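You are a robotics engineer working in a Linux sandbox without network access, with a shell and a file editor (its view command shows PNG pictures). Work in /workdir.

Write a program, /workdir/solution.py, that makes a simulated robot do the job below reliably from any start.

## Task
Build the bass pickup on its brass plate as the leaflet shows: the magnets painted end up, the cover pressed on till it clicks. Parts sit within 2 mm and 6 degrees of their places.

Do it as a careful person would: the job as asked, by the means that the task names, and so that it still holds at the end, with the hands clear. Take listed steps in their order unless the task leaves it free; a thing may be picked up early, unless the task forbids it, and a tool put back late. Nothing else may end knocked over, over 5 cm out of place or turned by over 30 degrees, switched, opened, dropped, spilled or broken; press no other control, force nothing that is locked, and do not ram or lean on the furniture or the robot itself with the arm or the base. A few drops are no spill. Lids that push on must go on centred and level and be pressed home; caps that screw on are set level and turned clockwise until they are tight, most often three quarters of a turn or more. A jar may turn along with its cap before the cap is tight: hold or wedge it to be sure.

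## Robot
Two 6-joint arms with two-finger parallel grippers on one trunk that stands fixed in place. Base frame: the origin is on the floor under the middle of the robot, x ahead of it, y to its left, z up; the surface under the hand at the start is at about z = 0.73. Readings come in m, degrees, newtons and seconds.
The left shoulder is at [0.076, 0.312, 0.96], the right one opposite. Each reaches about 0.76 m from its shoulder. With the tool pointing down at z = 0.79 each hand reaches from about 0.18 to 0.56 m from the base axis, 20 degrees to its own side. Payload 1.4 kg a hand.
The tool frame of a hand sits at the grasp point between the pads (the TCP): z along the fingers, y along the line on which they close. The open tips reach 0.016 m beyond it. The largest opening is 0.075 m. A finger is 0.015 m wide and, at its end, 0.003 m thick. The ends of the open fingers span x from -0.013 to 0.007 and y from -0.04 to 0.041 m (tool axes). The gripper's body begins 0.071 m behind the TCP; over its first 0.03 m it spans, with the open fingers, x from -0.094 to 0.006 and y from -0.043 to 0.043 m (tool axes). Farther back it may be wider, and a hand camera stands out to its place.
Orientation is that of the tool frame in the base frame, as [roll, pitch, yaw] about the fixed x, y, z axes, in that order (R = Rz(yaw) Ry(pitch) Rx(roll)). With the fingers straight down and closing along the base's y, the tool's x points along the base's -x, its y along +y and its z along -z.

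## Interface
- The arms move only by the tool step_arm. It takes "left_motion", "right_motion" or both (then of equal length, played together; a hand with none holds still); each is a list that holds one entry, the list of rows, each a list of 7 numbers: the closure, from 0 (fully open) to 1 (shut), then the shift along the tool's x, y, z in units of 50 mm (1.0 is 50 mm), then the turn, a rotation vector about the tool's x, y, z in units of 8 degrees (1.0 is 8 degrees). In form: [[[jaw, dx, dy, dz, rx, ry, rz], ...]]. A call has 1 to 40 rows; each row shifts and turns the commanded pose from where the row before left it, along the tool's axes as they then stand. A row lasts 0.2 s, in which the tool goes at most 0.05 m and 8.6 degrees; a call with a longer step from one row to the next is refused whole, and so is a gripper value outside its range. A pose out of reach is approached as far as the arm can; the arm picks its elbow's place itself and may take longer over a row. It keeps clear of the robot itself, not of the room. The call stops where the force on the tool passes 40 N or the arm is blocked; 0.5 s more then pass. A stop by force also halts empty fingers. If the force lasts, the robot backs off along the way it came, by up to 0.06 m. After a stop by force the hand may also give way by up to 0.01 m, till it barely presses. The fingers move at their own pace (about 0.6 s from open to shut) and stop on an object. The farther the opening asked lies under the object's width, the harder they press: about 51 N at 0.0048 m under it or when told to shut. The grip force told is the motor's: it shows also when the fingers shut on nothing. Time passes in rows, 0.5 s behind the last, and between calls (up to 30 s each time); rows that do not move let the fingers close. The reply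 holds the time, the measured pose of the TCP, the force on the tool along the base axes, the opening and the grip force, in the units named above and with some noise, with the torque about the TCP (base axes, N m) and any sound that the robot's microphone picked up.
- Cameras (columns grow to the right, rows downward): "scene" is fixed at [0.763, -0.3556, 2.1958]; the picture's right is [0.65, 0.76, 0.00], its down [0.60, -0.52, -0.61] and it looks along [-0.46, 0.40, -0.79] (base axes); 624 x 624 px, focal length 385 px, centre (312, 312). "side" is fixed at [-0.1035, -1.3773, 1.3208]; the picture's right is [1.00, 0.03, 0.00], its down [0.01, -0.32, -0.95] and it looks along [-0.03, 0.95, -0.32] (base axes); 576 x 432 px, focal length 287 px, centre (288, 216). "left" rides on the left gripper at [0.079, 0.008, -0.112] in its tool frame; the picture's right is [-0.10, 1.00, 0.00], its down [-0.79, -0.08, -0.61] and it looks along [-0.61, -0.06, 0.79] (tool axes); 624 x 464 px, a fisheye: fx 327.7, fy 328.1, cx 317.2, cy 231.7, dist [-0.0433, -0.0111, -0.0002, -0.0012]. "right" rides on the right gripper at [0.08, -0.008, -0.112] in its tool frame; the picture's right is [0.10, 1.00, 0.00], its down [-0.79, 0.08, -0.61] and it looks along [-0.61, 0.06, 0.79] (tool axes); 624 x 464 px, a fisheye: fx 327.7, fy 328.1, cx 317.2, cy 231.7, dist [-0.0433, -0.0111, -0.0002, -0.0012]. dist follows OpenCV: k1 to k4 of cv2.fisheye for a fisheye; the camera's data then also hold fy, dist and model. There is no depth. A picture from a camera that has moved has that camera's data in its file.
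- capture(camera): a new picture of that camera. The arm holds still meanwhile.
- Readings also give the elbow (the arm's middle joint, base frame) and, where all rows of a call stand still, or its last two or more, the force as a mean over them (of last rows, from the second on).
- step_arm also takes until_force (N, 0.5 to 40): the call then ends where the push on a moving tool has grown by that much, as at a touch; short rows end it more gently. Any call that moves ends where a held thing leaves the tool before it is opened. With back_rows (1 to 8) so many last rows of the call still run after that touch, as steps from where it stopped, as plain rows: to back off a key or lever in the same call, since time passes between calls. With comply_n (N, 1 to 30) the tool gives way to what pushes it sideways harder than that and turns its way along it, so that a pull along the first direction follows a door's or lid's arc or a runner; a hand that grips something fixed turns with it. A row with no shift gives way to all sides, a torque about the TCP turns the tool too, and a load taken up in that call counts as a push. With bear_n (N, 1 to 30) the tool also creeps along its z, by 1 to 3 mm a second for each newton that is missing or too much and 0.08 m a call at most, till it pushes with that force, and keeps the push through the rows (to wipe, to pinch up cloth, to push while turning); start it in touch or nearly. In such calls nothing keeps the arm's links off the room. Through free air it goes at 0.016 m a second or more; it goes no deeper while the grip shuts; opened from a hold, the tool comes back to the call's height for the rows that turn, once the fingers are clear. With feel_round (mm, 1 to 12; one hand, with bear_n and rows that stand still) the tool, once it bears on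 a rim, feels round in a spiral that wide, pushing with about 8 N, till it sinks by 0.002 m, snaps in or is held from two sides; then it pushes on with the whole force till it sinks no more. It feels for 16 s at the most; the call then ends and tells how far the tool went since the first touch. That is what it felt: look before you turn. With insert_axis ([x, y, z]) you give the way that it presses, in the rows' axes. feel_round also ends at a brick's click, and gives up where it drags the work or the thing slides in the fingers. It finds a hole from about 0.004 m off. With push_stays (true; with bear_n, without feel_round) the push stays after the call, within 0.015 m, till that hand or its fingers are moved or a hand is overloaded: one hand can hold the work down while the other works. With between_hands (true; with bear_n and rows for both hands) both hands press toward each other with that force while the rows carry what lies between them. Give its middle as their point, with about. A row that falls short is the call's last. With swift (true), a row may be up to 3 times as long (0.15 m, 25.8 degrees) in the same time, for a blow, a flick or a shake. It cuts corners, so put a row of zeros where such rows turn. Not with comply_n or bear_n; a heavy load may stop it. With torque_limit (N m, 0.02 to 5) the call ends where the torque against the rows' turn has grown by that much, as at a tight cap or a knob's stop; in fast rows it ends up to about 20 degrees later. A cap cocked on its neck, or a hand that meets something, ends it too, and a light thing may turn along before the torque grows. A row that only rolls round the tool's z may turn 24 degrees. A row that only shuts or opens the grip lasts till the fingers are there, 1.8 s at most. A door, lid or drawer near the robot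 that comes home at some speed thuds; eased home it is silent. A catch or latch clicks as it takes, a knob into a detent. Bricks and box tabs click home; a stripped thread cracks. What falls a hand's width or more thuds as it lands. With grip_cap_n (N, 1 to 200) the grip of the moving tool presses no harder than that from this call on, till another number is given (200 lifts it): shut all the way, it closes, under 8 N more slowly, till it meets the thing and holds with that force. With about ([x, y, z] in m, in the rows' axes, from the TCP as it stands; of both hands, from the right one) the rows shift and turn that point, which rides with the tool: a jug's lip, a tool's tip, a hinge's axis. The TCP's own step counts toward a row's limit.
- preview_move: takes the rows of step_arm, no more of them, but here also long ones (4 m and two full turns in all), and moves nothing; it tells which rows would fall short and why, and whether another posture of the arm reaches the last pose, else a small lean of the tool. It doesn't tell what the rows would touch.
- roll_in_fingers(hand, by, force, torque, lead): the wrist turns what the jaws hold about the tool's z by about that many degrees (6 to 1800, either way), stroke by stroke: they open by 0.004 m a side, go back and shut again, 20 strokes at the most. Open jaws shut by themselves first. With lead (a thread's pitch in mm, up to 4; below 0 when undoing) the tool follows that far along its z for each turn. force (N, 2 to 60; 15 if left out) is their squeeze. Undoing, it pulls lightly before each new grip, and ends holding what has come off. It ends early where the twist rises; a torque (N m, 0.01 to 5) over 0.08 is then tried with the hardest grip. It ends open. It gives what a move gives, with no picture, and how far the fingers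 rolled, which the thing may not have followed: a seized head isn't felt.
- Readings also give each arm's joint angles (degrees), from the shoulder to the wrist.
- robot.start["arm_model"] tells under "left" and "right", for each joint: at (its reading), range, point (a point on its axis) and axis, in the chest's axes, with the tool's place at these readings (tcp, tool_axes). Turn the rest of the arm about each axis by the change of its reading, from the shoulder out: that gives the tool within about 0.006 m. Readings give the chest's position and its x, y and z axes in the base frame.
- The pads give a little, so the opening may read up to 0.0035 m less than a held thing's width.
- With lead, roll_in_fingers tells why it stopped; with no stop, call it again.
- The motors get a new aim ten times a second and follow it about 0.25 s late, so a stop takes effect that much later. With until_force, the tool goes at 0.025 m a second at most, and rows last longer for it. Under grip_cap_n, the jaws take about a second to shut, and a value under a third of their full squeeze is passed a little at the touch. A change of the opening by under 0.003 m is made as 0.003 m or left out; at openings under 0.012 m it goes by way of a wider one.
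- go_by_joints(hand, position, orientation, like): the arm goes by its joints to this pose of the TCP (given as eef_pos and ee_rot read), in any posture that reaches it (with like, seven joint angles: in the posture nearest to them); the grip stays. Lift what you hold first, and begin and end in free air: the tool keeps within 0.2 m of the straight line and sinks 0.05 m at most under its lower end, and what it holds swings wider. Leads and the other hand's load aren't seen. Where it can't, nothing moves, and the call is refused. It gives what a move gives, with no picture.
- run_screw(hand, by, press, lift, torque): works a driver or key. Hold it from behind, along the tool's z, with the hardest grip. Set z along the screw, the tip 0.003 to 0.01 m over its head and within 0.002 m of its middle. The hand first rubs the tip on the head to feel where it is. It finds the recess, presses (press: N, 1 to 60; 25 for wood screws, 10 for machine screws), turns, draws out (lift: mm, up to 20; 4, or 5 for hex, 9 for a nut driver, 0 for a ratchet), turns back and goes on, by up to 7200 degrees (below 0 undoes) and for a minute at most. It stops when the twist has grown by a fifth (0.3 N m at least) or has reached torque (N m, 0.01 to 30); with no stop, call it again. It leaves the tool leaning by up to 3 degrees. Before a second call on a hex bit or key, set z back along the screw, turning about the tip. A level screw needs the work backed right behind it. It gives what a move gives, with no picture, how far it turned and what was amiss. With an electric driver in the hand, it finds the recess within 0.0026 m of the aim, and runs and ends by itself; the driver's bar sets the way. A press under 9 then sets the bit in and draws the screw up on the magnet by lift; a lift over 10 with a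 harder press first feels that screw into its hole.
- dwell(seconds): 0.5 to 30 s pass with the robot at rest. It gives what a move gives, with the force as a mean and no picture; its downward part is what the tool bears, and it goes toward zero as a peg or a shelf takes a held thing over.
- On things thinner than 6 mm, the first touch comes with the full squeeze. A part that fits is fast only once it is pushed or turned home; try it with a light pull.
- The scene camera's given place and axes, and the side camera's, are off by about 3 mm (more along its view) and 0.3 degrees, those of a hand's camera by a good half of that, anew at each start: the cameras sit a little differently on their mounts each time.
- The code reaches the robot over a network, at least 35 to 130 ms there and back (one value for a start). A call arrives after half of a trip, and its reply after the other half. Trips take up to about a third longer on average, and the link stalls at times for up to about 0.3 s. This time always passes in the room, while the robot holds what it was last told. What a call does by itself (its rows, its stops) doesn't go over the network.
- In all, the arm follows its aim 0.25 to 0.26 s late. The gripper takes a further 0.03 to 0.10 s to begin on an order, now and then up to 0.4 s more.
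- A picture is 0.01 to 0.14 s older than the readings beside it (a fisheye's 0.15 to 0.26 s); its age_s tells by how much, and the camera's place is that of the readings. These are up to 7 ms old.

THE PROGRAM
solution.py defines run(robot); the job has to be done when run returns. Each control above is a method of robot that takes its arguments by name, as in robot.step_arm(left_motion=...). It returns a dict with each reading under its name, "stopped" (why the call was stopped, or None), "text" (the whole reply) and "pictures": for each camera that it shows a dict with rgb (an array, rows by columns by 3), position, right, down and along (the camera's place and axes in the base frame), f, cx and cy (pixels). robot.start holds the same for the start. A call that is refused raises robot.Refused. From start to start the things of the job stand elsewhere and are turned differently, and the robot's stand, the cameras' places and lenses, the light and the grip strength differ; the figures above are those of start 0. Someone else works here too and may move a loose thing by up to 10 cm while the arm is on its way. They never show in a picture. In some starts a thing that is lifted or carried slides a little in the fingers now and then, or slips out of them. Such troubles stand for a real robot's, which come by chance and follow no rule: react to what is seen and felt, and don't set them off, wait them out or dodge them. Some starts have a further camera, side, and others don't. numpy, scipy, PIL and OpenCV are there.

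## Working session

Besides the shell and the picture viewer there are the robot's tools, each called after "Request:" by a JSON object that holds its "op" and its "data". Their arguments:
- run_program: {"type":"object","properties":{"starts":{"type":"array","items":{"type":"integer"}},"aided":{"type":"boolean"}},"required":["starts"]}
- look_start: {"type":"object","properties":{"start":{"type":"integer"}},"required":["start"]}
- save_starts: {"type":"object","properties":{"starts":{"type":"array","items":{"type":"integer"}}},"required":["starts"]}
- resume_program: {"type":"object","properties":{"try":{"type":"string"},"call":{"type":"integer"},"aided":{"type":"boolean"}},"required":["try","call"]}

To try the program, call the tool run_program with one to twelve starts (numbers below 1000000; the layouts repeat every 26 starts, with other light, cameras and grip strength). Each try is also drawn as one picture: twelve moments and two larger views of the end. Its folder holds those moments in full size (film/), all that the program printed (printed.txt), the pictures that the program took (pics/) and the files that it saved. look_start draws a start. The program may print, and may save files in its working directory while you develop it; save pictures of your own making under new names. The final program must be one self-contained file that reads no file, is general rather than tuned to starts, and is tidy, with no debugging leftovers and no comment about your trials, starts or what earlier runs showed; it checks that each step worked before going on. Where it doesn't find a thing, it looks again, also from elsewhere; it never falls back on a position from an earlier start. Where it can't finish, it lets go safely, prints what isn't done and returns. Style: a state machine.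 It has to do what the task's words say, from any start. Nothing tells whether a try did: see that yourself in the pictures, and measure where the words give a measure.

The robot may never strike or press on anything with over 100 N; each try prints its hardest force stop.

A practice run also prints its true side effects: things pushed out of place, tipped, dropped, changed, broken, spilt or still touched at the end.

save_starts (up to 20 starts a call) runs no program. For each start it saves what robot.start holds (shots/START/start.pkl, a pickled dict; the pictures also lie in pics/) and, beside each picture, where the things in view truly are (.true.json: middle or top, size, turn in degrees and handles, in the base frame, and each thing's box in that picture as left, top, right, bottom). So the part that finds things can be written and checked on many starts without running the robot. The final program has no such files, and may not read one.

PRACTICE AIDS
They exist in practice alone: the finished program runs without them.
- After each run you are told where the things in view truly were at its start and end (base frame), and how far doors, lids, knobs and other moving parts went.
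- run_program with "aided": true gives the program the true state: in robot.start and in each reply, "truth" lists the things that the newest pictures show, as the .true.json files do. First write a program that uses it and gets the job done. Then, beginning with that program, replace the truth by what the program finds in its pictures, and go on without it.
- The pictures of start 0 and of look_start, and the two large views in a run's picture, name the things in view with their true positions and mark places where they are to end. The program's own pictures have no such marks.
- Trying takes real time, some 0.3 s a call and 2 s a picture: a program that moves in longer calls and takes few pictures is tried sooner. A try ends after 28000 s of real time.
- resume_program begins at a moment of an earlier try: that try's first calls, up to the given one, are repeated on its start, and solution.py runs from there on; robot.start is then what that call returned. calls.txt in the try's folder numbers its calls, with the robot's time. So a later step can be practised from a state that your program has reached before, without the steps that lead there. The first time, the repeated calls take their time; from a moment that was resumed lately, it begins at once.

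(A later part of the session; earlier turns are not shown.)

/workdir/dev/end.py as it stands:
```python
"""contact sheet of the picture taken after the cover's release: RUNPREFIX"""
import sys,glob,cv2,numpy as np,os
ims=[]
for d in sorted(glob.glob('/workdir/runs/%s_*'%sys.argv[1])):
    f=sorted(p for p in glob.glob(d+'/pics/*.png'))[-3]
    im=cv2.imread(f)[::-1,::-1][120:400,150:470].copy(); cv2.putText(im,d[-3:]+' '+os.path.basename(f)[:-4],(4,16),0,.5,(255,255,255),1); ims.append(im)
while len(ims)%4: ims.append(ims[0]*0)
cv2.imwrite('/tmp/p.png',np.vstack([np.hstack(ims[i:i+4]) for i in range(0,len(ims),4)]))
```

View /tmp/p.png

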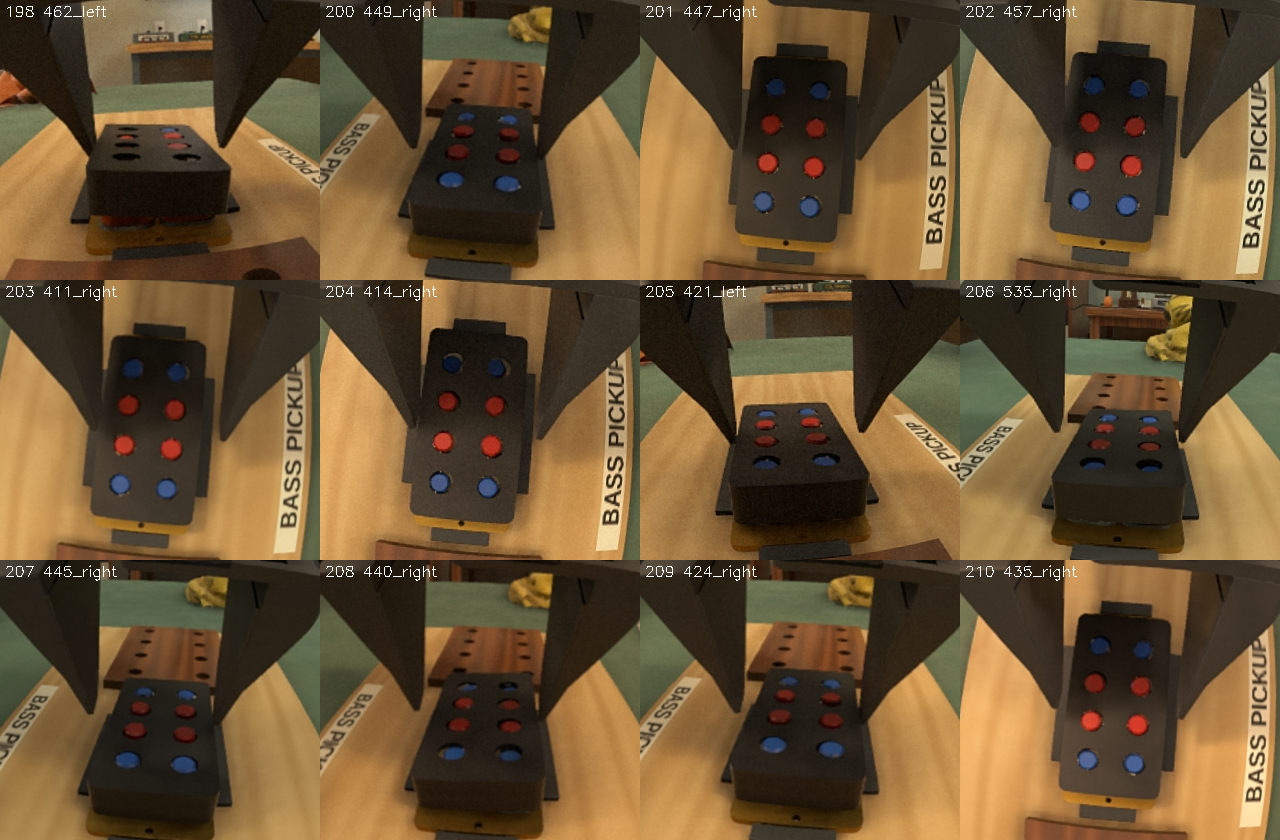

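Request:
{"op": "run_program", "data": {"starts": [211,212,213,214,215,216,217,218,219,220,221,222]}}

```text
start 211: the program ran to its end; ended at 678 s after 418 calls; force stops 0; side effects: none; picture: runs/046_start211/film.png
truly, at the start (base frame, m): wound coil middle [0.604, -0.034, 0.744], turned -42.0 degrees; wound coil middle [0.517, -0.292, 0.746], turned 84.0 degrees; blue pole magnet middle [0.476, 0.079, 0.748], turned -90.0 degrees; red pole magnet middle [0.524, -0.017, 0.749], turned -90.0 degrees; black pickup cover middle [0.417, -0.268, 0.747], turned 28.0 degrees; brass pickup plate middle [0.5, -0.1, 0.743], turned -90.0 degrees; pickup kit board middle [0.5, -0.1, 0.738], turned -90.0 degrees
truly, at the end (base frame, m): wound coil middle [0.488, -0.1, 0.749], turned 90.0 degrees; wound coil middle [0.51, -0.1, 0.749], turned 90.0 degrees; black pickup cover middle [0.499, -0.1, 0.75], turned -90.0 degrees; yellow band t-shirt middle [0.605, 0.364, 0.765], its own corners (two of the hem, then the upper outer ends) [[0.6, 0.283, 0.732], [0.582, 0.359, 0.731], [0.703, 0.38, 0.731], [0.532, 0.303, 0.733]], the middle of its top edge [0.658, 0.456, 0.732], 17% lying open; brass pickup plate middle [0.499, -0.1, 0.743], turned -90.0 degrees; pickup kit board middle [0.499, -0.1, 0.738], turned -90.0 degrees
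The pickup is built, and its cover has clicked.

start 212: the program ran to its end; ended at 567 s after 383 calls; force stops 0; side effects: none; picture: runs/046_start212/film.png
truly, at the start (base frame, m): wound coil middle [0.39, 0.149, 0.743], turned -54.0 degrees; wound coil middle [0.447, -0.171, 0.743], turned 163.0 degrees; blue pole magnet middle [0.524, 0.197, 0.748], turned -90.0 degrees; red pole magnet middle [0.524, 0.229, 0.749], turned -90.0 degrees; red pole magnet middle [0.476, 0.165, 0.749], turned -90.0 degrees; blue pole magnet middle [0.476, 0.229, 0.748], turned -90.0 degrees; blue pole magnet middle [0.524, 0.165, 0.748], turned -90.0 degrees; red pole magnet middle [0.524, 0.133, 0.749], turned -90.0 degrees; red pole magnet middle [0.476, 0.197, 0.749], turned -90.0 degrees; blue pole magnet middle [0.476, 0.133, 0.748], turned -90.0 degrees; black pickup cover middle [0.448, -0.085, 0.747], turned -87.0 degrees; pickup kit board middle [0.5, 0.05, 0.738], turned -90.0 degrees; brass pickup plate middle [0.5, 0.05, 0.743], turned -90.0 degrees; yellow band t-shirt middle [0.605, 0.514, 0.765], its own corners (two of the hem, then the upper outer ends) [[0.601, 0.433, 0.732], [0.582, 0.509, 0.731], [0.703, 0.53, 0.731], [0.532, 0.453, 0.733]], the middle of its top edge [0.658, 0.606, 0.732], 17% lying open
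truly, at the end (base frame, m): wound coil middle [0.489, 0.05, 0.749], turned -89.0 degrees; wound coil middle [0.51, 0.051, 0.749], turned -89.0 degrees; blue pole magnet middle [0.488, 0.079, 0.751], turned 113.0 degrees; red pole magnet middle [0.488, 0.06, 0.752], turned -109.0 degrees; red pole magnet middle [0.511, 0.041, 0.752], turned -85.0 degrees; blue pole magnet middle [0.51, 0.079, 0.751], turned 99.0 degrees; blue pole magnet middle [0.489, 0.022, 0.751], turned -111.0 degrees; red pole magnet middle [0.488, 0.041, 0.752], turned -111.0 degrees; red pole magnet middle [0.511, 0.06, 0.752], turned -87.0 degrees; blue pole magnet middle [0.511, 0.022, 0.751], turned -89.0 degrees; black pickup cover middle [0.5, 0.051, 0.75], turned -89.0 degrees; pickup kit board middle [0.499, 0.05, 0.738], turned -90.0 degrees; yellow band t-shirt middle [0.605, 0.514, 0.765], its own corners (two of the hem, then the upper outer ends) [[0.601, 0.433, 0.732], [0.582, 0.509, 0.731], [0.703, 0.53, 0.731], [0.532, 0.453, 0.733]], the middle of its top edge [0.658, 0.606, 0.732], 17% lying open; brass pickup plate middle [0.5, 0.051, 0.743], turned -89.0 degrees; orange cloth middle [0.669, -0.364, 0.749], its own corners [[0.575, -0.398, 0.731], [0.646, -0.443, 0.731], [0.696, -0.329, 0.753], [0.62, -0.337, 0.731]], 22% lying open; order board middle [0.495, -0.41, 0.539], turned -90.0 degrees
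The pickup is built, and its cover has clicked.

start 213: the program ran to its end; ended at 582 s after 376 calls; force stops 0; side effects: none; picture: runs/046_start213/film.png
truly, at the start (base frame, m): wound coil middle [0.592, 0.227, 0.746], turned 174.0 degrees; wound coil middle [0.51, -0.035, 0.746], turned -95.0 degrees; blue pole magnet middle [0.524, 0.247, 0.748], turned -90.0 degrees; red pole magnet middle [0.524, 0.279, 0.749], turned -90.0 degrees; red pole magnet middle [0.476, 0.215, 0.749], turned -90.0 degrees; blue pole magnet middle [0.476, 0.279, 0.748], turned -90.0 degrees; blue pole magnet middle [0.524, 0.215, 0.748], turned -90.0 degrees; red pole magnet middle [0.524, 0.183, 0.749], turned -90.0 degrees; red pole magnet middle [0.476, 0.247, 0.749], turned -90.0 degrees; black pickup cover middle [0.42, -0.044, 0.747], turned -157.0 degrees; pickup kit board middle [0.5, 0.1, 0.738], turned -90.0 degrees; brass pickup plate middle [0.5, 0.1, 0.743], turned -90.0 degrees; yellow band t-shirt middle [0.605, 0.564, 0.765], its own corners (two of the hem, then the upper outer ends) [[0.601, 0.483, 0.732], [0.582, 0.559, 0.731], [0.703, 0.58, 0.731], [0.532, 0.503, 0.733]], the middle of its top edge [0.658, 0.656, 0.732], 17% lying open
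truly, at the end (base frame, m): wound coil middle [0.51, 0.1, 0.749], turned 90.0 degrees; wound coil middle [0.488, 0.1, 0.749], turned -90.0 degrees; blue pole magnet middle [0.488, 0.128, 0.751], turned -111.0 degrees; red pole magnet middle [0.488, 0.109, 0.752], turned -110.0 degrees; red pole magnet middle [0.51, 0.09, 0.752], turned -130.0 degrees; blue pole magnet middle [0.511, 0.128, 0.751], turned -101.0 degrees; red pole magnet middle [0.488, 0.09, 0.752], turned 117.0 degrees; red pole magnet middle [0.51, 0.109, 0.752], turned -107.0 degrees; blue pole magnet middle [0.51, 0.071, 0.751], turned -111.0 degrees; black pickup cover middle [0.499, 0.1, 0.75], turned 91.0 degrees; pickup kit board middle [0.499, 0.1, 0.738], turned -90.0 degrees; brass pickup plate middle [0.499, 0.1, 0.743], turned -90.0 degrees; orange pick tin middle [0.45, -0.36, 0.552], turned -95.0 degrees; order board middle [0.495, -0.36, 0.539], turned -90.0 degrees; orange cloth middle [0.669, -0.314, 0.749], its own corners [[0.575, -0.348, 0.731], [0.646, -0.393, 0.731], [0.696, -0.279, 0.753], [0.62, -0.287, 0.731]], 22% lying open; yellow band t-shirt middle [0.605, 0.564, 0.765], its own corners (two of the hem, then the upper outer ends) [[0.601, 0.483, 0.732], [0.582, 0.559, 0.731], [0.703, 0.58, 0.731], [0.532, 0.503, 0.733]], the middle of its top edge [0.658, 0.656, 0.732], 17% lying open
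The pickup is built, and its cover has clicked.

start 214: the program ran to its end; ended at 560 s after 383 calls; force stops 0; side effects: none; picture: runs/046_start214/film.png
truly, at the start (base frame, m): wound coil middle [0.627, 0.047, 0.746], turned 138.0 degrees; wound coil middle [0.56, -0.085, 0.746], turned -95.0 degrees; blue pole magnet middle [0.574, 0.197, 0.748], turned -90.0 degrees; red pole magnet middle [0.574, 0.229, 0.749], turned -90.0 degrees; red pole magnet middle [0.526, 0.165, 0.749], turned -90.0 degrees; blue pole magnet middle [0.526, 0.229, 0.748], turned -90.0 degrees; blue pole magnet middle [0.574, 0.165, 0.748], turned -90.0 degrees; red pole magnet middle [0.574, 0.133, 0.749], turned -90.0 degrees; red pole magnet middle [0.526, 0.197, 0.749], turned -90.0 degrees; blue pole magnet middle [0.526, 0.133, 0.748], turned -90.0 degrees; black pickup cover middle [0.445, -0.169, 0.743], turned -75.0 degrees; pickup kit board middle [0.55, 0.05, 0.738], turned -90.0 degrees; brass pickup plate middle [0.55, 0.05, 0.743], turned -90.0 degrees; orange cloth middle [0.719, -0.364, 0.749], its own corners [[0.625, -0.398, 0.731], [0.696, -0.443, 0.731], [0.746, -0.329, 0.753], [0.67, -0.337, 0.731]], 22% lying open
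truly, at the end (base frame, m): blue pole magnet middle [0.533, 0.081, 0.751], turned -110.0 degrees; red pole magnet middle [0.533, 0.062, 0.752], turned -108.0 degrees; red pole magnet middle [0.555, 0.043, 0.752], turned 50.0 degrees; blue pole magnet middle [0.556, 0.081, 0.751], turned -91.0 degrees; blue pole magnet middle [0.532, 0.024, 0.751], turned -110.0 degrees; red pole magnet middle [0.533, 0.043, 0.752], turned 26.0 degrees; red pole magnet middle [0.555, 0.062, 0.752], turned -95.0 degrees; blue pole magnet middle [0.555, 0.024, 0.751], turned -93.0 degrees; black pickup cover middle [0.544, 0.053, 0.75], turned -91.0 degrees; pickup kit board middle [0.544, 0.053, 0.738], turned -91.0 degrees; brass pickup plate middle [0.544, 0.053, 0.743], turned -91.0 degrees; yellow band t-shirt middle [0.655, 0.514, 0.765], its own corners (two of the hem, then the upper outer ends) [[0.651, 0.433, 0.732], [0.632, 0.509, 0.731], [0.753, 0.53, 0.731], [0.582, 0.453, 0.733]], the middle of its top edge [0.708, 0.606, 0.732], 17% lying open; order board middle [0.545, -0.41, 0.539], turned -90.0 degrees
The pickup is built, and its cover has clicked.

start 215: the program ran to its end; ended at 763 s after 442 calls; force stops 0; side effects: none; picture: runs/046_start215/film.png
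truly, at the start (base frame, m): wound coil middle [0.656, -0.101, 0.742], turned -109.0 degrees; wound coil middle [0.56, -0.035, 0.746], turned -95.0 degrees; blue pole magnet middle [0.574, 0.247, 0.748], turned -90.0 degrees; red pole magnet middle [0.574, 0.279, 0.749], turned -90.0 degrees; red pole magnet middle [0.526, 0.215, 0.749], turned -90.0 degrees; blue pole magnet middle [0.526, 0.279, 0.748], turned -90.0 degrees; blue pole magnet middle [0.574, 0.215, 0.748], turned -90.0 degrees; red pole magnet middle [0.574, 0.183, 0.749], turned -90.0 degrees; red pole magnet middle [0.526, 0.247, 0.749], turned -90.0 degrees; blue pole magnet middle [0.526, 0.183, 0.748], turned -90.0 degrees; black pickup cover middle [0.498, -0.035, 0.747], turned -87.0 degrees; yellow band t-shirt middle [0.655, 0.564, 0.765], its own corners (two of the hem, then the upper outer ends) [[0.651, 0.483, 0.732], [0.632, 0.559, 0.731], [0.753, 0.58, 0.731], [0.582, 0.503, 0.733]], the middle of its top edge [0.708, 0.656, 0.732], 17% lying open
truly, at the end (base frame, m): wound coil middle [0.538, 0.101, 0.749], turned 90.0 degrees; wound coil middle [0.56, 0.101, 0.749], turned -90.0 degrees; blue pole magnet middle [0.537, 0.129, 0.751], turned 109.0 degrees; red pole magnet middle [0.537, 0.11, 0.752], turned -110.0 degrees; red pole magnet middle [0.56, 0.091, 0.752], turned 33.0 degrees; blue pole magnet middle [0.537, 0.072, 0.751], turned -108.0 degrees; red pole magnet middle [0.537, 0.091, 0.752], turned 28.0 degrees; red pole magnet middle [0.56, 0.11, 0.752], turned -90.0 degrees; blue pole magnet middle [0.56, 0.072, 0.751], turned -108.0 degrees; black pickup cover middle [0.549, 0.101, 0.75], turned -89.0 degrees; pickup kit board middle [0.548, 0.101, 0.738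], turned -90.0 degrees; brass pickup plate middle [0.549, 0.101, 0.743], turned -90.0 degrees; orange pick tin middle [0.5, -0.36, 0.552], turned -95.0 degrees; order board middle [0.545, -0.36, 0.539], turned -90.0 degrees
truly, parts that move: white order box inner wall turns from 90 (shut) to 0 (open) degrees: 0 at the start, 0 to 0 on the way, 0 at the end
The pickup is built, and its cover has clicked.

start 216: the program ran to its end; ended at 628 s after 415 calls; force stops 0; side effects: none; picture: runs/046_start216/film.png
truly, at the start (base frame, m): wound coil middle [0.585, -0.218, 0.746], turned 69.0 degrees; wound coil middle [0.51, -0.185, 0.746], turned -95.0 degrees; blue pole magnet middle [0.524, 0.097, 0.748], turned -90.0 degrees; red pole magnet middle [0.524, 0.129, 0.749], turned -90.0 degrees; red pole magnet middle [0.476, 0.065, 0.749], turned -90.0 degrees; blue pole magnet middle [0.476, 0.129, 0.748], turned -90.0 degrees; blue pole magnet middle [0.524, 0.065, 0.748], turned -90.0 degrees; red pole magnet middle [0.524, 0.033, 0.749], turned -90.0 degrees; red pole magnet middle [0.476, 0.097, 0.749], turned -90.0 degrees; blue pole magnet middle [0.476, 0.033, 0.748], turned -90.0 degrees; black pickup cover middle [0.398, -0.262, 0.744], turned 71.0 degrees; brass pickup plate middle [0.5, -0.05, 0.743], turned -90.0 degrees; pickup kit board middle [0.5, -0.05, 0.738], turned -90.0 degrees; yellow band t-shirt middle [0.605, 0.414, 0.765], its own corners (two of the hem, then the upper outer ends) [[0.6, 0.333, 0.732], [0.582, 0.409, 0.731], [0.703, 0.43, 0.731], [0.532, 0.353, 0.733]], the middle of its top edge [0.658, 0.506, 0.732], 17% lying open
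truly, at the end (base frame, m): wound coil middle [0.51, -0.048, 0.749], turned 90.0 degrees; wound coil middle [0.488, -0.049, 0.749], turned -90.0 degrees; blue pole magnet middle [0.488, -0.02, 0.751], turned -85.0 degrees; red pole magnet middle [0.488, -0.039, 0.752], turned 30.0 degrees; red pole magnet middle [0.51, -0.058, 0.752], turned -91.0 degrees; blue pole magnet middle [0.51, -0.02, 0.751], turned -85.0 degrees; blue pole magnet middle [0.488, -0.077, 0.751], turned -108.0 degrees; red pole magnet middle [0.488, -0.058, 0.752], turned 29.0 degrees; red pole magnet middle [0.51, -0.039, 0.752], turned -80.0 degrees; blue pole magnet middle [0.51, -0.077, 0.751], turned -89.0 degrees; black pickup cover middle [0.499, -0.049, 0.75], turned -89.0 degrees; yellow band t-shirt middle [0.605, 0.414, 0.765], its own corners (two of the hem, then the upper outer ends) [[0.6, 0.333, 0.732], [0.582, 0.409, 0.731], [0.703, 0.43, 0.731], [0.532, 0.353, 0.733]], the middle of its top edge [0.658, 0.506, 0.732], 17% lying open; brass pickup plate middle [0.499, -0.049, 0.743], turned -90.0 degrees; pickup kit board middle [0.499, -0.049, 0.738], turned -90.0 degrees; orange pick tin middle [0.45, -0.51, 0.552], turned -95.0 degrees; orange cloth middle [0.669, -0.464, 0.749], its own corners [[0.575, -0.498, 0.731], [0.646, -0.543, 0.731], [0.696, -0.429, 0.753], [0.62, -0.437, 0.731]], 22% lying open
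The pickup is built, and its cover has clicked.

start 217: the program ran to its end; ended at 611 s after 410 calls; force stops 0; side effects: none; picture: runs/046_start217/film.png
truly, at the start (base frame, m): wound coil middle [0.586, -0.285, 0.746], turned -61.0 degrees; wound coil middle [0.51, -0.235, 0.746], turned -95.0 degrees; blue pole magnet middle [0.524, 0.047, 0.748], turned -90.0 degrees; red pole magnet middle [0.524, 0.079, 0.749], turned -90.0 degrees; red pole magnet middle [0.476, 0.015, 0.749], turned -90.0 degrees; blue pole magnet middle [0.476, 0.079, 0.748], turned -90.0 degrees; blue pole magnet middle [0.524, 0.015, 0.748], turned -90.0 degrees; red pole magnet middle [0.524, -0.017, 0.749], turned -90.0 degrees; red pole magnet middle [0.476, 0.047, 0.749], turned -90.0 degrees; black pickup cover middle [0.448, -0.235, 0.747], turned -87.0 degrees; brass pickup plate middle [0.5, -0.1, 0.743], turned -90.0 degrees; pickup kit board middle [0.5, -0.1, 0.738], turned -90.0 degrees; yellow band t-shirt middle [0.605, 0.364, 0.765], its own corners (two of the hem, then the upper outer ends) [[0.6, 0.283, 0.732], [0.582, 0.359, 0.731], [0.703, 0.38, 0.731], [0.532, 0.303, 0.733]], the middle of its top edge [0.658, 0.456, 0.732], 17% lying open
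truly, at the end (base frame, m): wound coil middle [0.51, -0.101, 0.749], turned 90.0 degrees; wound coil middle [0.488, -0.101, 0.749], turned -90.0 degrees; blue pole magnet middle [0.488, -0.073, 0.751], turned -91.0 degrees; red pole magnet middle [0.488, -0.092, 0.752], turned -88.0 degrees; red pole magnet middle [0.51, -0.111, 0.752], turned -108.0 degrees; blue pole magnet middle [0.51, -0.072, 0.751], turned -115.0 degrees; blue pole magnet middle [0.488, -0.13, 0.751], turned -93.0 degrees; red pole magnet middle [0.488, -0.111, 0.752], turned -88.0 degrees; red pole magnet middle [0.51, -0.092, 0.752], turned -116.0 degrees; blue pole magnet middle [0.51, -0.13, 0.751], turned 50.0 degrees; black pickup cover middle [0.499, -0.101, 0.75], turned -90.0 degrees; yellow band t-shirt middle [0.605, 0.364, 0.765], its own corners (two of the hem, then the upper outer ends) [[0.6, 0.283, 0.732], [0.582, 0.359, 0.731], [0.703, 0.38, 0.731], [0.532, 0.303, 0.733]], the middle of its top edge [0.658, 0.456, 0.732], 17% lying open; brass pickup plate middle [0.499, -0.101, 0.743], turned -90.0 degrees; pickup kit board middle [0.499, -0.101, 0.738], turned -90.0 degrees; orange cloth middle [0.669, -0.514, 0.749], its own corners [[0.575, -0.548, 0.731], [0.646, -0.593, 0.731], [0.696, -0.479, 0.753], [0.619, -0.487, 0.731]], 22% lying open
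The pickup is built, and its cover has clicked.

start 218: the program ran to its end; ended at 627 s after 402 calls; force stops 0; side effects: none; picture: runs/046_start218/film.png
truly, at the start (base frame, m): wound coil middle [0.569, -0.282, 0.746], turned -20.0 degrees; wound coil middle [0.448, -0.323, 0.741], turned -3.0 degrees; blue pole magnet middle [0.524, 0.047, 0.748], turned -90.0 degrees; red pole magnet middle [0.524, 0.079, 0.749], turned -90.0 degrees; red pole magnet middle [0.476, 0.015, 0.749], turned -90.0 degrees; blue pole magnet middle [0.476, 0.079, 0.748], turned -90.0 degrees; blue pole magnet middle [0.524, 0.015, 0.748], turned -90.0 degrees; red pole magnet middle [0.524, -0.017, 0.749], turned -90.0 degrees; red pole magnet middle [0.476, 0.047, 0.749], turned -90.0 degrees; blue pole magnet middle [0.476, -0.017, 0.748], turned -90.0 degrees; black pickup cover middle [0.448, -0.235, 0.747], turned -87.0 degrees; brass pickup plate middle [0.5, -0.1, 0.743], turned -90.0 degrees; pickup kit board middle [0.5, -0.1, 0.738], turned -90.0 degrees; yellow band t-shirt middle [0.605, 0.364, 0.765], its own corners (two of the hem, then the upper outer ends) [[0.6, 0.283, 0.732], [0.582, 0.359, 0.731], [0.703, 0.38, 0.731], [0.532, 0.303, 0.733]], the middle of its top edge [0.658, 0.456, 0.732], 17% lying open
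truly, at the end (base frame, m): wound coil middle [0.488, -0.1, 0.749], turned 90.0 degrees; wound coil middle [0.51, -0.1, 0.749], turned -90.0 degrees; blue pole magnet middle [0.487, -0.071, 0.751], turned -107.0 degrees; red pole magnet middle [0.488, -0.09, 0.752], turned -113.0 degrees; red pole magnet middle [0.51, -0.109, 0.752], turned -90.0 degrees; blue pole magnet middle [0.51, -0.071, 0.751], turned -110.0 degrees; blue pole magnet middle [0.488, -0.128, 0.751], turned -89.0 degrees; red pole magnet middle [0.488, -0.109, 0.752], turned -91.0 degrees; red pole magnet middle [0.51, -0.09, 0.752], turned -88.0 degrees; blue pole magnet middle [0.51, -0.128, 0.751], turned 45.0 degrees; black pickup cover middle [0.499, -0.1, 0.75], turned -90.0 degrees; yellow band t-shirt middle [0.605, 0.364, 0.765], its own corners (two of the hem, then the upper outer ends) [[0.6, 0.283, 0.732], [0.582, 0.359, 0.731], [0.703, 0.38, 0.731], [0.532, 0.303, 0.733]], the middle of its top edge [0.658, 0.456, 0.732], 17% lying open; brass pickup plate middle [0.499, -0.1, 0.743], turned -90.0 degrees; pickup kit board middle [0.499, -0.1, 0.738], turned -90.0 degrees; orange pick tin middle [0.45, -0.56, 0.552], turned -95.0 degrees; orange cloth middle [0.669, -0.514, 0.749], its own corners [[0.575, -0.548, 0.731], [0.646, -0.593, 0.731], [0.696, -0.479, 0.753], [0.619, -0.487, 0.731]], 22% lying open
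The pickup is built, and its cover has clicked.

start 219: the program ran to its end; ended at 650 s after 425 calls; force stops 0; side effects: none; picture: runs/046_start219/film.png
truly, at the start (base frame, m): wound coil middle [0.449, 0.131, 0.744], turned -108.0 degrees; wound coil middle [0.588, -0.166, 0.746], turned 70.0 degrees; red pole magnet middle [0.526, 0.115, 0.749], turned -90.0 degrees; red pole magnet middle [0.574, 0.083, 0.749], turned -90.0 degrees; red pole magnet middle [0.526, 0.147, 0.749], turned -90.0 degrees; blue pole magnet middle [0.526, 0.083, 0.748], turned -90.0 degrees; black pickup cover middle [0.482, -0.197, 0.747], turned 105.0 degrees; brass pickup plate middle [0.55, 0.0, 0.743], turned -90.0 degrees; pickup kit board middle [0.55, 0.0, 0.738], turned -90.0 degrees
truly, at the end (base frame, m): wound coil middle [0.537, 0.003, 0.749], turned 90.0 degrees; wound coil middle [0.559, 0.003, 0.749], turned 89.0 degrees; blue pole magnet middle [0.537, 0.031, 0.751], turned -106.0 degrees; red pole magnet middle [0.537, 0.012, 0.752], turned -106.0 degrees; red pole magnet middle [0.56, -0.006, 0.752], turned -83.0 degrees; blue pole magnet middle [0.56, 0.031, 0.751], turned -91.0 degrees; blue pole magnet middle [0.537, -0.026, 0.751], turned -91.0 degrees; red pole magnet middle [0.537, -0.007, 0.752], turned -102.0 degrees; red pole magnet middle [0.559, 0.012, 0.752], turned -89.0 degrees; blue pole magnet middle [0.559, -0.026, 0.751], turned -100.0 degrees; black pickup cover middle [0.548, 0.003, 0.75], turned -91.0 degrees; yellow band t-shirt middle [0.655, 0.464, 0.765], its own corners (two of the hem, then the upper outer ends) [[0.65, 0.383, 0.732], [0.632, 0.459, 0.731], [0.753, 0.48, 0.731], [0.582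, 0.403, 0.733]], the middle of its top edge [0.708, 0.556, 0.732], 17% lying open; pickup kit board middle [0.548, 0.002, 0.738], turned -90.0 degrees
The pickup is built, and its cover has clicked.

start 220: the program ran to its end; ended at 618 s after 416 calls; force stops 0; side effects: none; picture: runs/046_start220/film.png
truly, at the start (base frame, m): wound coil middle [0.56, 0.084, 0.746], turned -84.0 degrees; wound coil middle [0.531, -0.07, 0.746], turned -156.0 degrees; blue pole magnet middle [0.524, 0.197, 0.748], turned -90.0 degrees; red pole magnet middle [0.524, 0.229, 0.749], turned -90.0 degrees; red pole magnet middle [0.476, 0.165, 0.749], turned -90.0 degrees; blue pole magnet middle [0.476, 0.229, 0.748], turned -90.0 degrees; blue pole magnet middle [0.524, 0.165, 0.748], turned -90.0 degrees; red pole magnet middle [0.476, 0.197, 0.749], turned -90.0 degrees; blue pole magnet middle [0.476, 0.133, 0.748], turned -90.0 degrees; black pickup cover middle [0.448, -0.085, 0.747], turned -87.0 degrees; pickup kit board middle [0.5, 0.05, 0.738], turned -90.0 degrees; brass pickup plate middle [0.5, 0.05, 0.743], turned -90.0 degrees; yellow band t-shirt middle [0.605, 0.514, 0.765], its own corners (two of the hem, then the upper outer ends) [[0.601, 0.433, 0.732], [0.582, 0.509, 0.731], [0.703, 0.53, 0.731], [0.532, 0.453, 0.733]], the middle of its top edge [0.658, 0.606, 0.732], 17% lying open
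truly, at the end (base frame, m): wound coil middle [0.489, 0.051, 0.749], turned -90.0 degrees; blue pole magnet middle [0.489, 0.079, 0.751], turned 117.0 degrees; red pole magnet middle [0.489, 0.06, 0.752], turned -109.0 degrees; red pole magnet middle [0.512, 0.041, 0.752], turned -88.0 degrees; blue pole magnet middle [0.511, 0.079, 0.751], turned -105.0 degrees; blue pole magnet middle [0.489, 0.022, 0.751], turned 111.0 degrees; red pole magnet middle [0.489, 0.041, 0.752], turned -109.0 degrees; red pole magnet middle [0.511, 0.06, 0.752], turned 112.0 degrees; black pickup cover middle [0.5, 0.05, 0.75], turned -89.0 degrees; pickup kit board middle [0.5, 0.05, 0.738], turned -90.0 degrees; brass pickup plate middle [0.5, 0.05, 0.743], turned -90.0 degrees; yellow band t-shirt middle [0.605, 0.514, 0.765], its own corners (two of the hem, then the upper outer ends) [[0.601, 0.433, 0.732], [0.582, 0.509, 0.731], [0.703, 0.53, 0.731], [0.532, 0.453, 0.733]], the middle of its top edge [0.658, 0.606, 0.732], 17% lying open; orange cloth middle [0.669, -0.364, 0.749], its own corners [[0.575, -0.398, 0.731], [0.646, -0.443, 0.731], [0.696, -0.329, 0.753], [0.62, -0.337, 0.731]], 22% lying open
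Setback: the grip on the coil part is amiss.
The pickup is built, and its cover has clicked.

start 221: the program ran to its end; ended at 558 s after 381 calls; force stops 0; side effects: none; picture: runs/046_start221/film.png
truly, at the start (base frame, m): wound coil middle [0.583, -0.145, 0.746], turned -98.0 degrees; wound coil middle [0.426, -0.234, 0.746], turned 104.0 degrees; blue pole magnet middle [0.524, 0.047, 0.748], turned -90.0 degrees; red pole magnet middle [0.524, 0.079, 0.749], turned -90.0 degrees; red pole magnet middle [0.476, 0.015, 0.749], turned -90.0 degrees; blue pole magnet middle [0.476, 0.079, 0.748], turned -90.0 degrees; blue pole magnet middle [0.524, 0.015, 0.748], turned -90.0 degrees; red pole magnet middle [0.524, -0.017, 0.749], turned -90.0 degrees; red pole magnet middle [0.476, 0.047, 0.749], turned -90.0 degrees; blue pole magnet middle [0.476, -0.017, 0.748], turned -90.0 degrees; black pickup cover middle [0.449, -0.334, 0.743], turned 168.0 degrees; yellow band t-shirt middle [0.605, 0.364, 0.765], its own corners (two of the hem, then the upper outer ends) [[0.6, 0.283, 0.732], [0.582, 0.359, 0.731], [0.703, 0.38, 0.731], [0.532, 0.303, 0.733]], the middle of its top edge [0.658, 0.456, 0.732], 17% lying open; brass pickup plate middle [0.5, -0.1, 0.743], turned -90.0 degrees; pickup kit board middle [0.5, -0.1, 0.738], turned -90.0 degrees
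truly, at the end (base frame, m): wound coil middle [0.51, -0.1, 0.749], turned -90.0 degrees; wound coil middle [0.488, -0.101, 0.749], turned -90.0 degrees; blue pole magnet middle [0.488, -0.072, 0.751], turned -108.0 degrees; red pole magnet middle [0.488, -0.091, 0.752], turned -112.0 degrees; red pole magnet middle [0.51, -0.11, 0.752], turned -90.0 degrees; blue pole magnet middle [0.51, -0.071, 0.751], turned -111.0 degrees; blue pole magnet middle [0.488, -0.129, 0.751], turned -88.0 degrees; red pole magnet middle [0.488, -0.11, 0.752], turned -91.0 degrees; red pole magnet middle [0.51, -0.091, 0.752], turned -92.0 degrees; blue pole magnet middle [0.51, -0.129, 0.751], turned -90.0 degrees; black pickup cover middle [0.499, -0.101, 0.75], turned 90.0 degrees; yellow band t-shirt middle [0.605, 0.364, 0.765], its own corners (two of the hem, then the upper outer ends) [[0.6, 0.283, 0.732], [0.582, 0.359, 0.731], [0.703, 0.38, 0.731], [0.532, 0.303, 0.733]], the middle of its top edge [0.658, 0.456, 0.732], 17% lying open; brass pickup plate middle [0.499, -0.101, 0.743], turned -90.0 degrees; pickup kit board middle [0.499, -0.1, 0.738], turned -90.0 degrees; orange pick tin middle [0.45, -0.56, 0.552], turned -95.0 degrees; orange cloth middle [0.669, -0.514, 0.749], its own corners [[0.575, -0.548, 0.731], [0.646, -0.593, 0.731], [0.696, -0.479, 0.753], [0.619, -0.487, 0.731]], 22% lying open
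The pickup is built, and its cover has clicked.

start 222: the program ran to its end; ended at 749 s after 447 calls; force stops 0; side effects: none; picture: runs/046_start222/film.png
truly, at the start (base frame, m): wound coil middle [0.659, -0.155, 0.744], turned 27.0 degrees; wound coil middle [0.408, -0.086, 0.737], turned 74.0 degrees; blue pole magnet middle [0.574, 0.197, 0.748], turned -90.0 degrees; red pole magnet middle [0.574, 0.229, 0.749], turned -90.0 degrees; red pole magnet middle [0.526, 0.165, 0.749], turned -90.0 degrees; blue pole magnet middle [0.526, 0.229, 0.748], turned -90.0 degrees; blue pole magnet middle [0.574, 0.165, 0.748], turned -90.0 degrees; red pole magnet middle [0.574, 0.133, 0.749], turned -90.0 degrees; red pole magnet middle [0.526, 0.197, 0.749], turned -90.0 degrees; blue pole magnet middle [0.526, 0.133, 0.748], turned -90.0 degrees; black pickup cover middle [0.552, -0.183, 0.743], turned -9.0 degrees; pickup kit board middle [0.55, 0.05, 0.738], turned -90.0 degrees; brass pickup plate middle [0.55, 0.05, 0.743], turned -90.0 degrees
truly, at the end (base frame, m): wound coil middle [0.537, 0.052, 0.749], turned -90.0 degrees; wound coil middle [0.559, 0.052, 0.749], turned 90.0 degrees; red pole magnet middle [0.537, 0.061, 0.752], turned -109.0 degrees; red pole magnet middle [0.559, 0.042, 0.752], turned -91.0 degrees; blue pole magnet middle [0.537, 0.023, 0.751], turned -110.0 degrees; red pole magnet middle [0.537, 0.042, 0.752], turned 27.0 degrees; red pole magnet middle [0.559, 0.061, 0.752], turned -89.0 degrees; blue pole magnet middle [0.559, 0.023, 0.751], turned -90.0 degrees; black pickup cover middle [0.548, 0.052, 0.75], turned 89.0 degrees; orange pick tin middle [0.5, -0.41, 0.552], turned -95.0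 degrees; pickup kit board middle [0.548, 0.051, 0.738], turned -90.0 degrees; brass pickup plate middle [0.548, 0.052, 0.743], turned -90.0 degrees; yellow band t-shirt middle [0.655, 0.514, 0.765], its own corners (two of the hem, then the upper outer ends) [[0.651, 0.433, 0.732], [0.632, 0.509, 0.731], [0.753, 0.53, 0.731], [0.582, 0.453, 0.733]], the middle of its top edge [0.708, 0.606, 0.732], 17% lying open; order board middle [0.545, -0.41, 0.539], turned -90.0 degrees
The pickup is built, and its cover has clicked.
```

```bash
cd /workdir; python3 dev/end.py 046; cmp solution.py dev/final_v3.py && echo same; grep -nE "open\(|pickle|truth|import " solution.py; grep -c Setback runs/04[56]_*/printed.txt | grep -v ":0"
```

```text
same
13:import itertools
15:import cv2
16:import numpy as np
17:from numpy.linalg import inv, norm
18:from scipy.spatial.transform import Rotation
runs/045_start200/printed.txt:2
runs/045_start206/printed.txt:1
runs/046_start220/printed.txt:1
```

View /tmp/p.png

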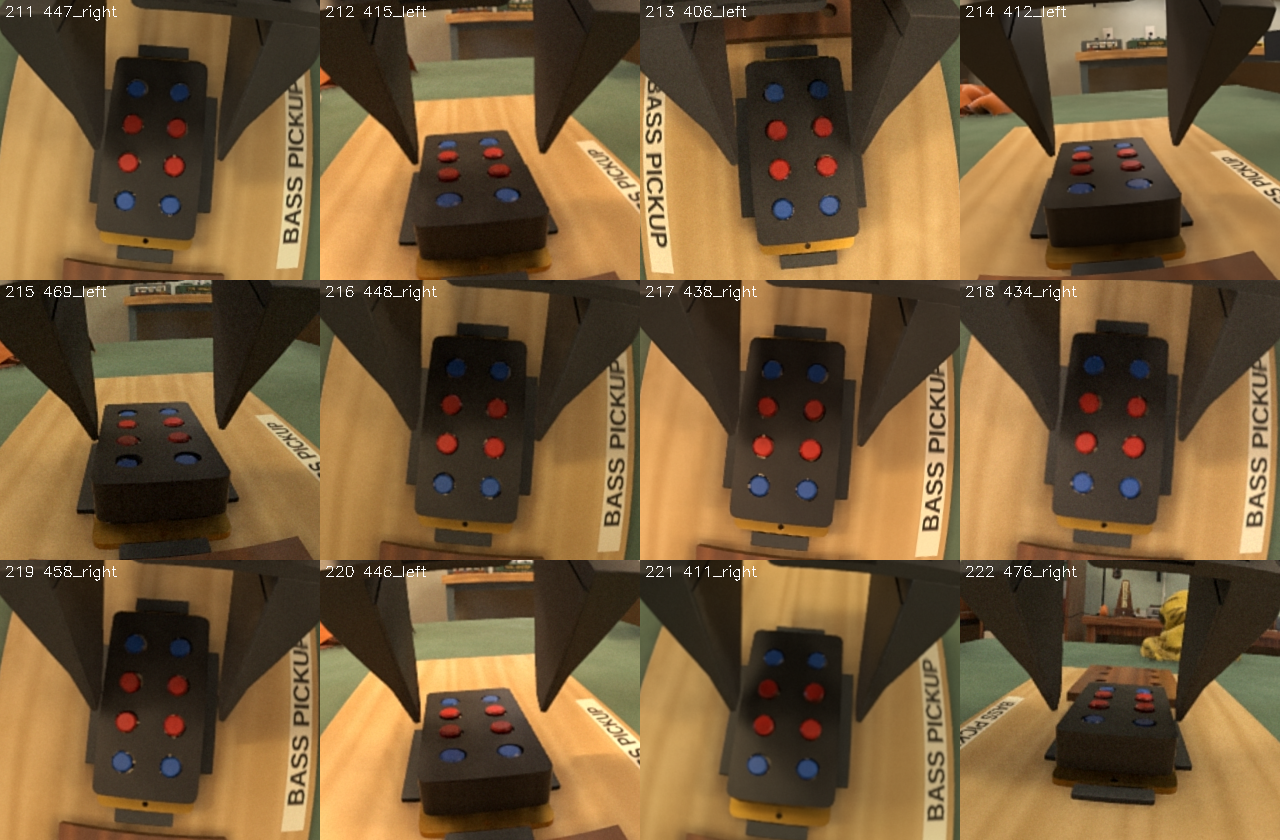

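View /workdir/runs/045_start206/film.png

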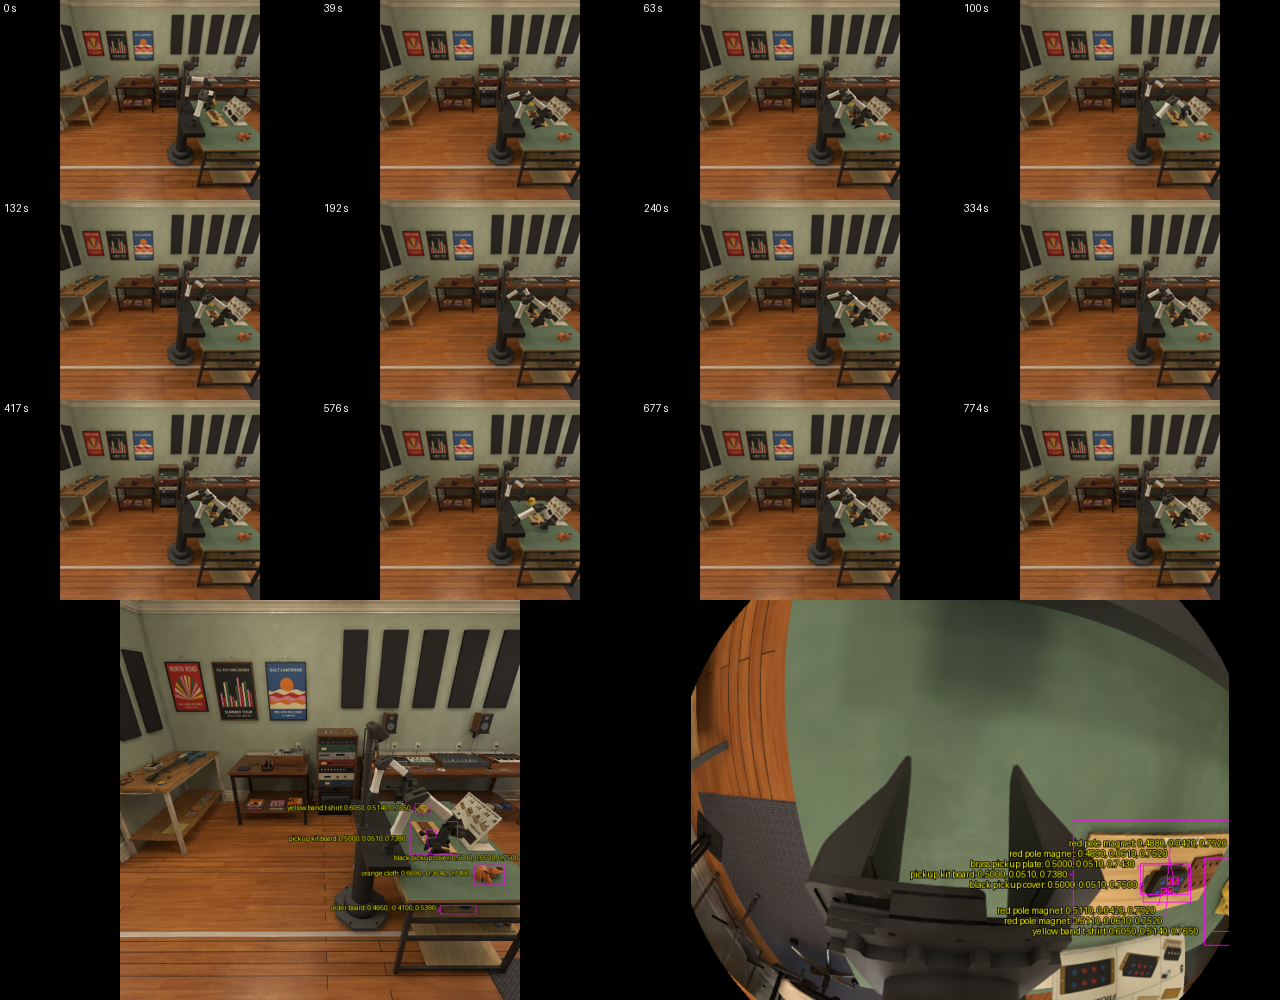

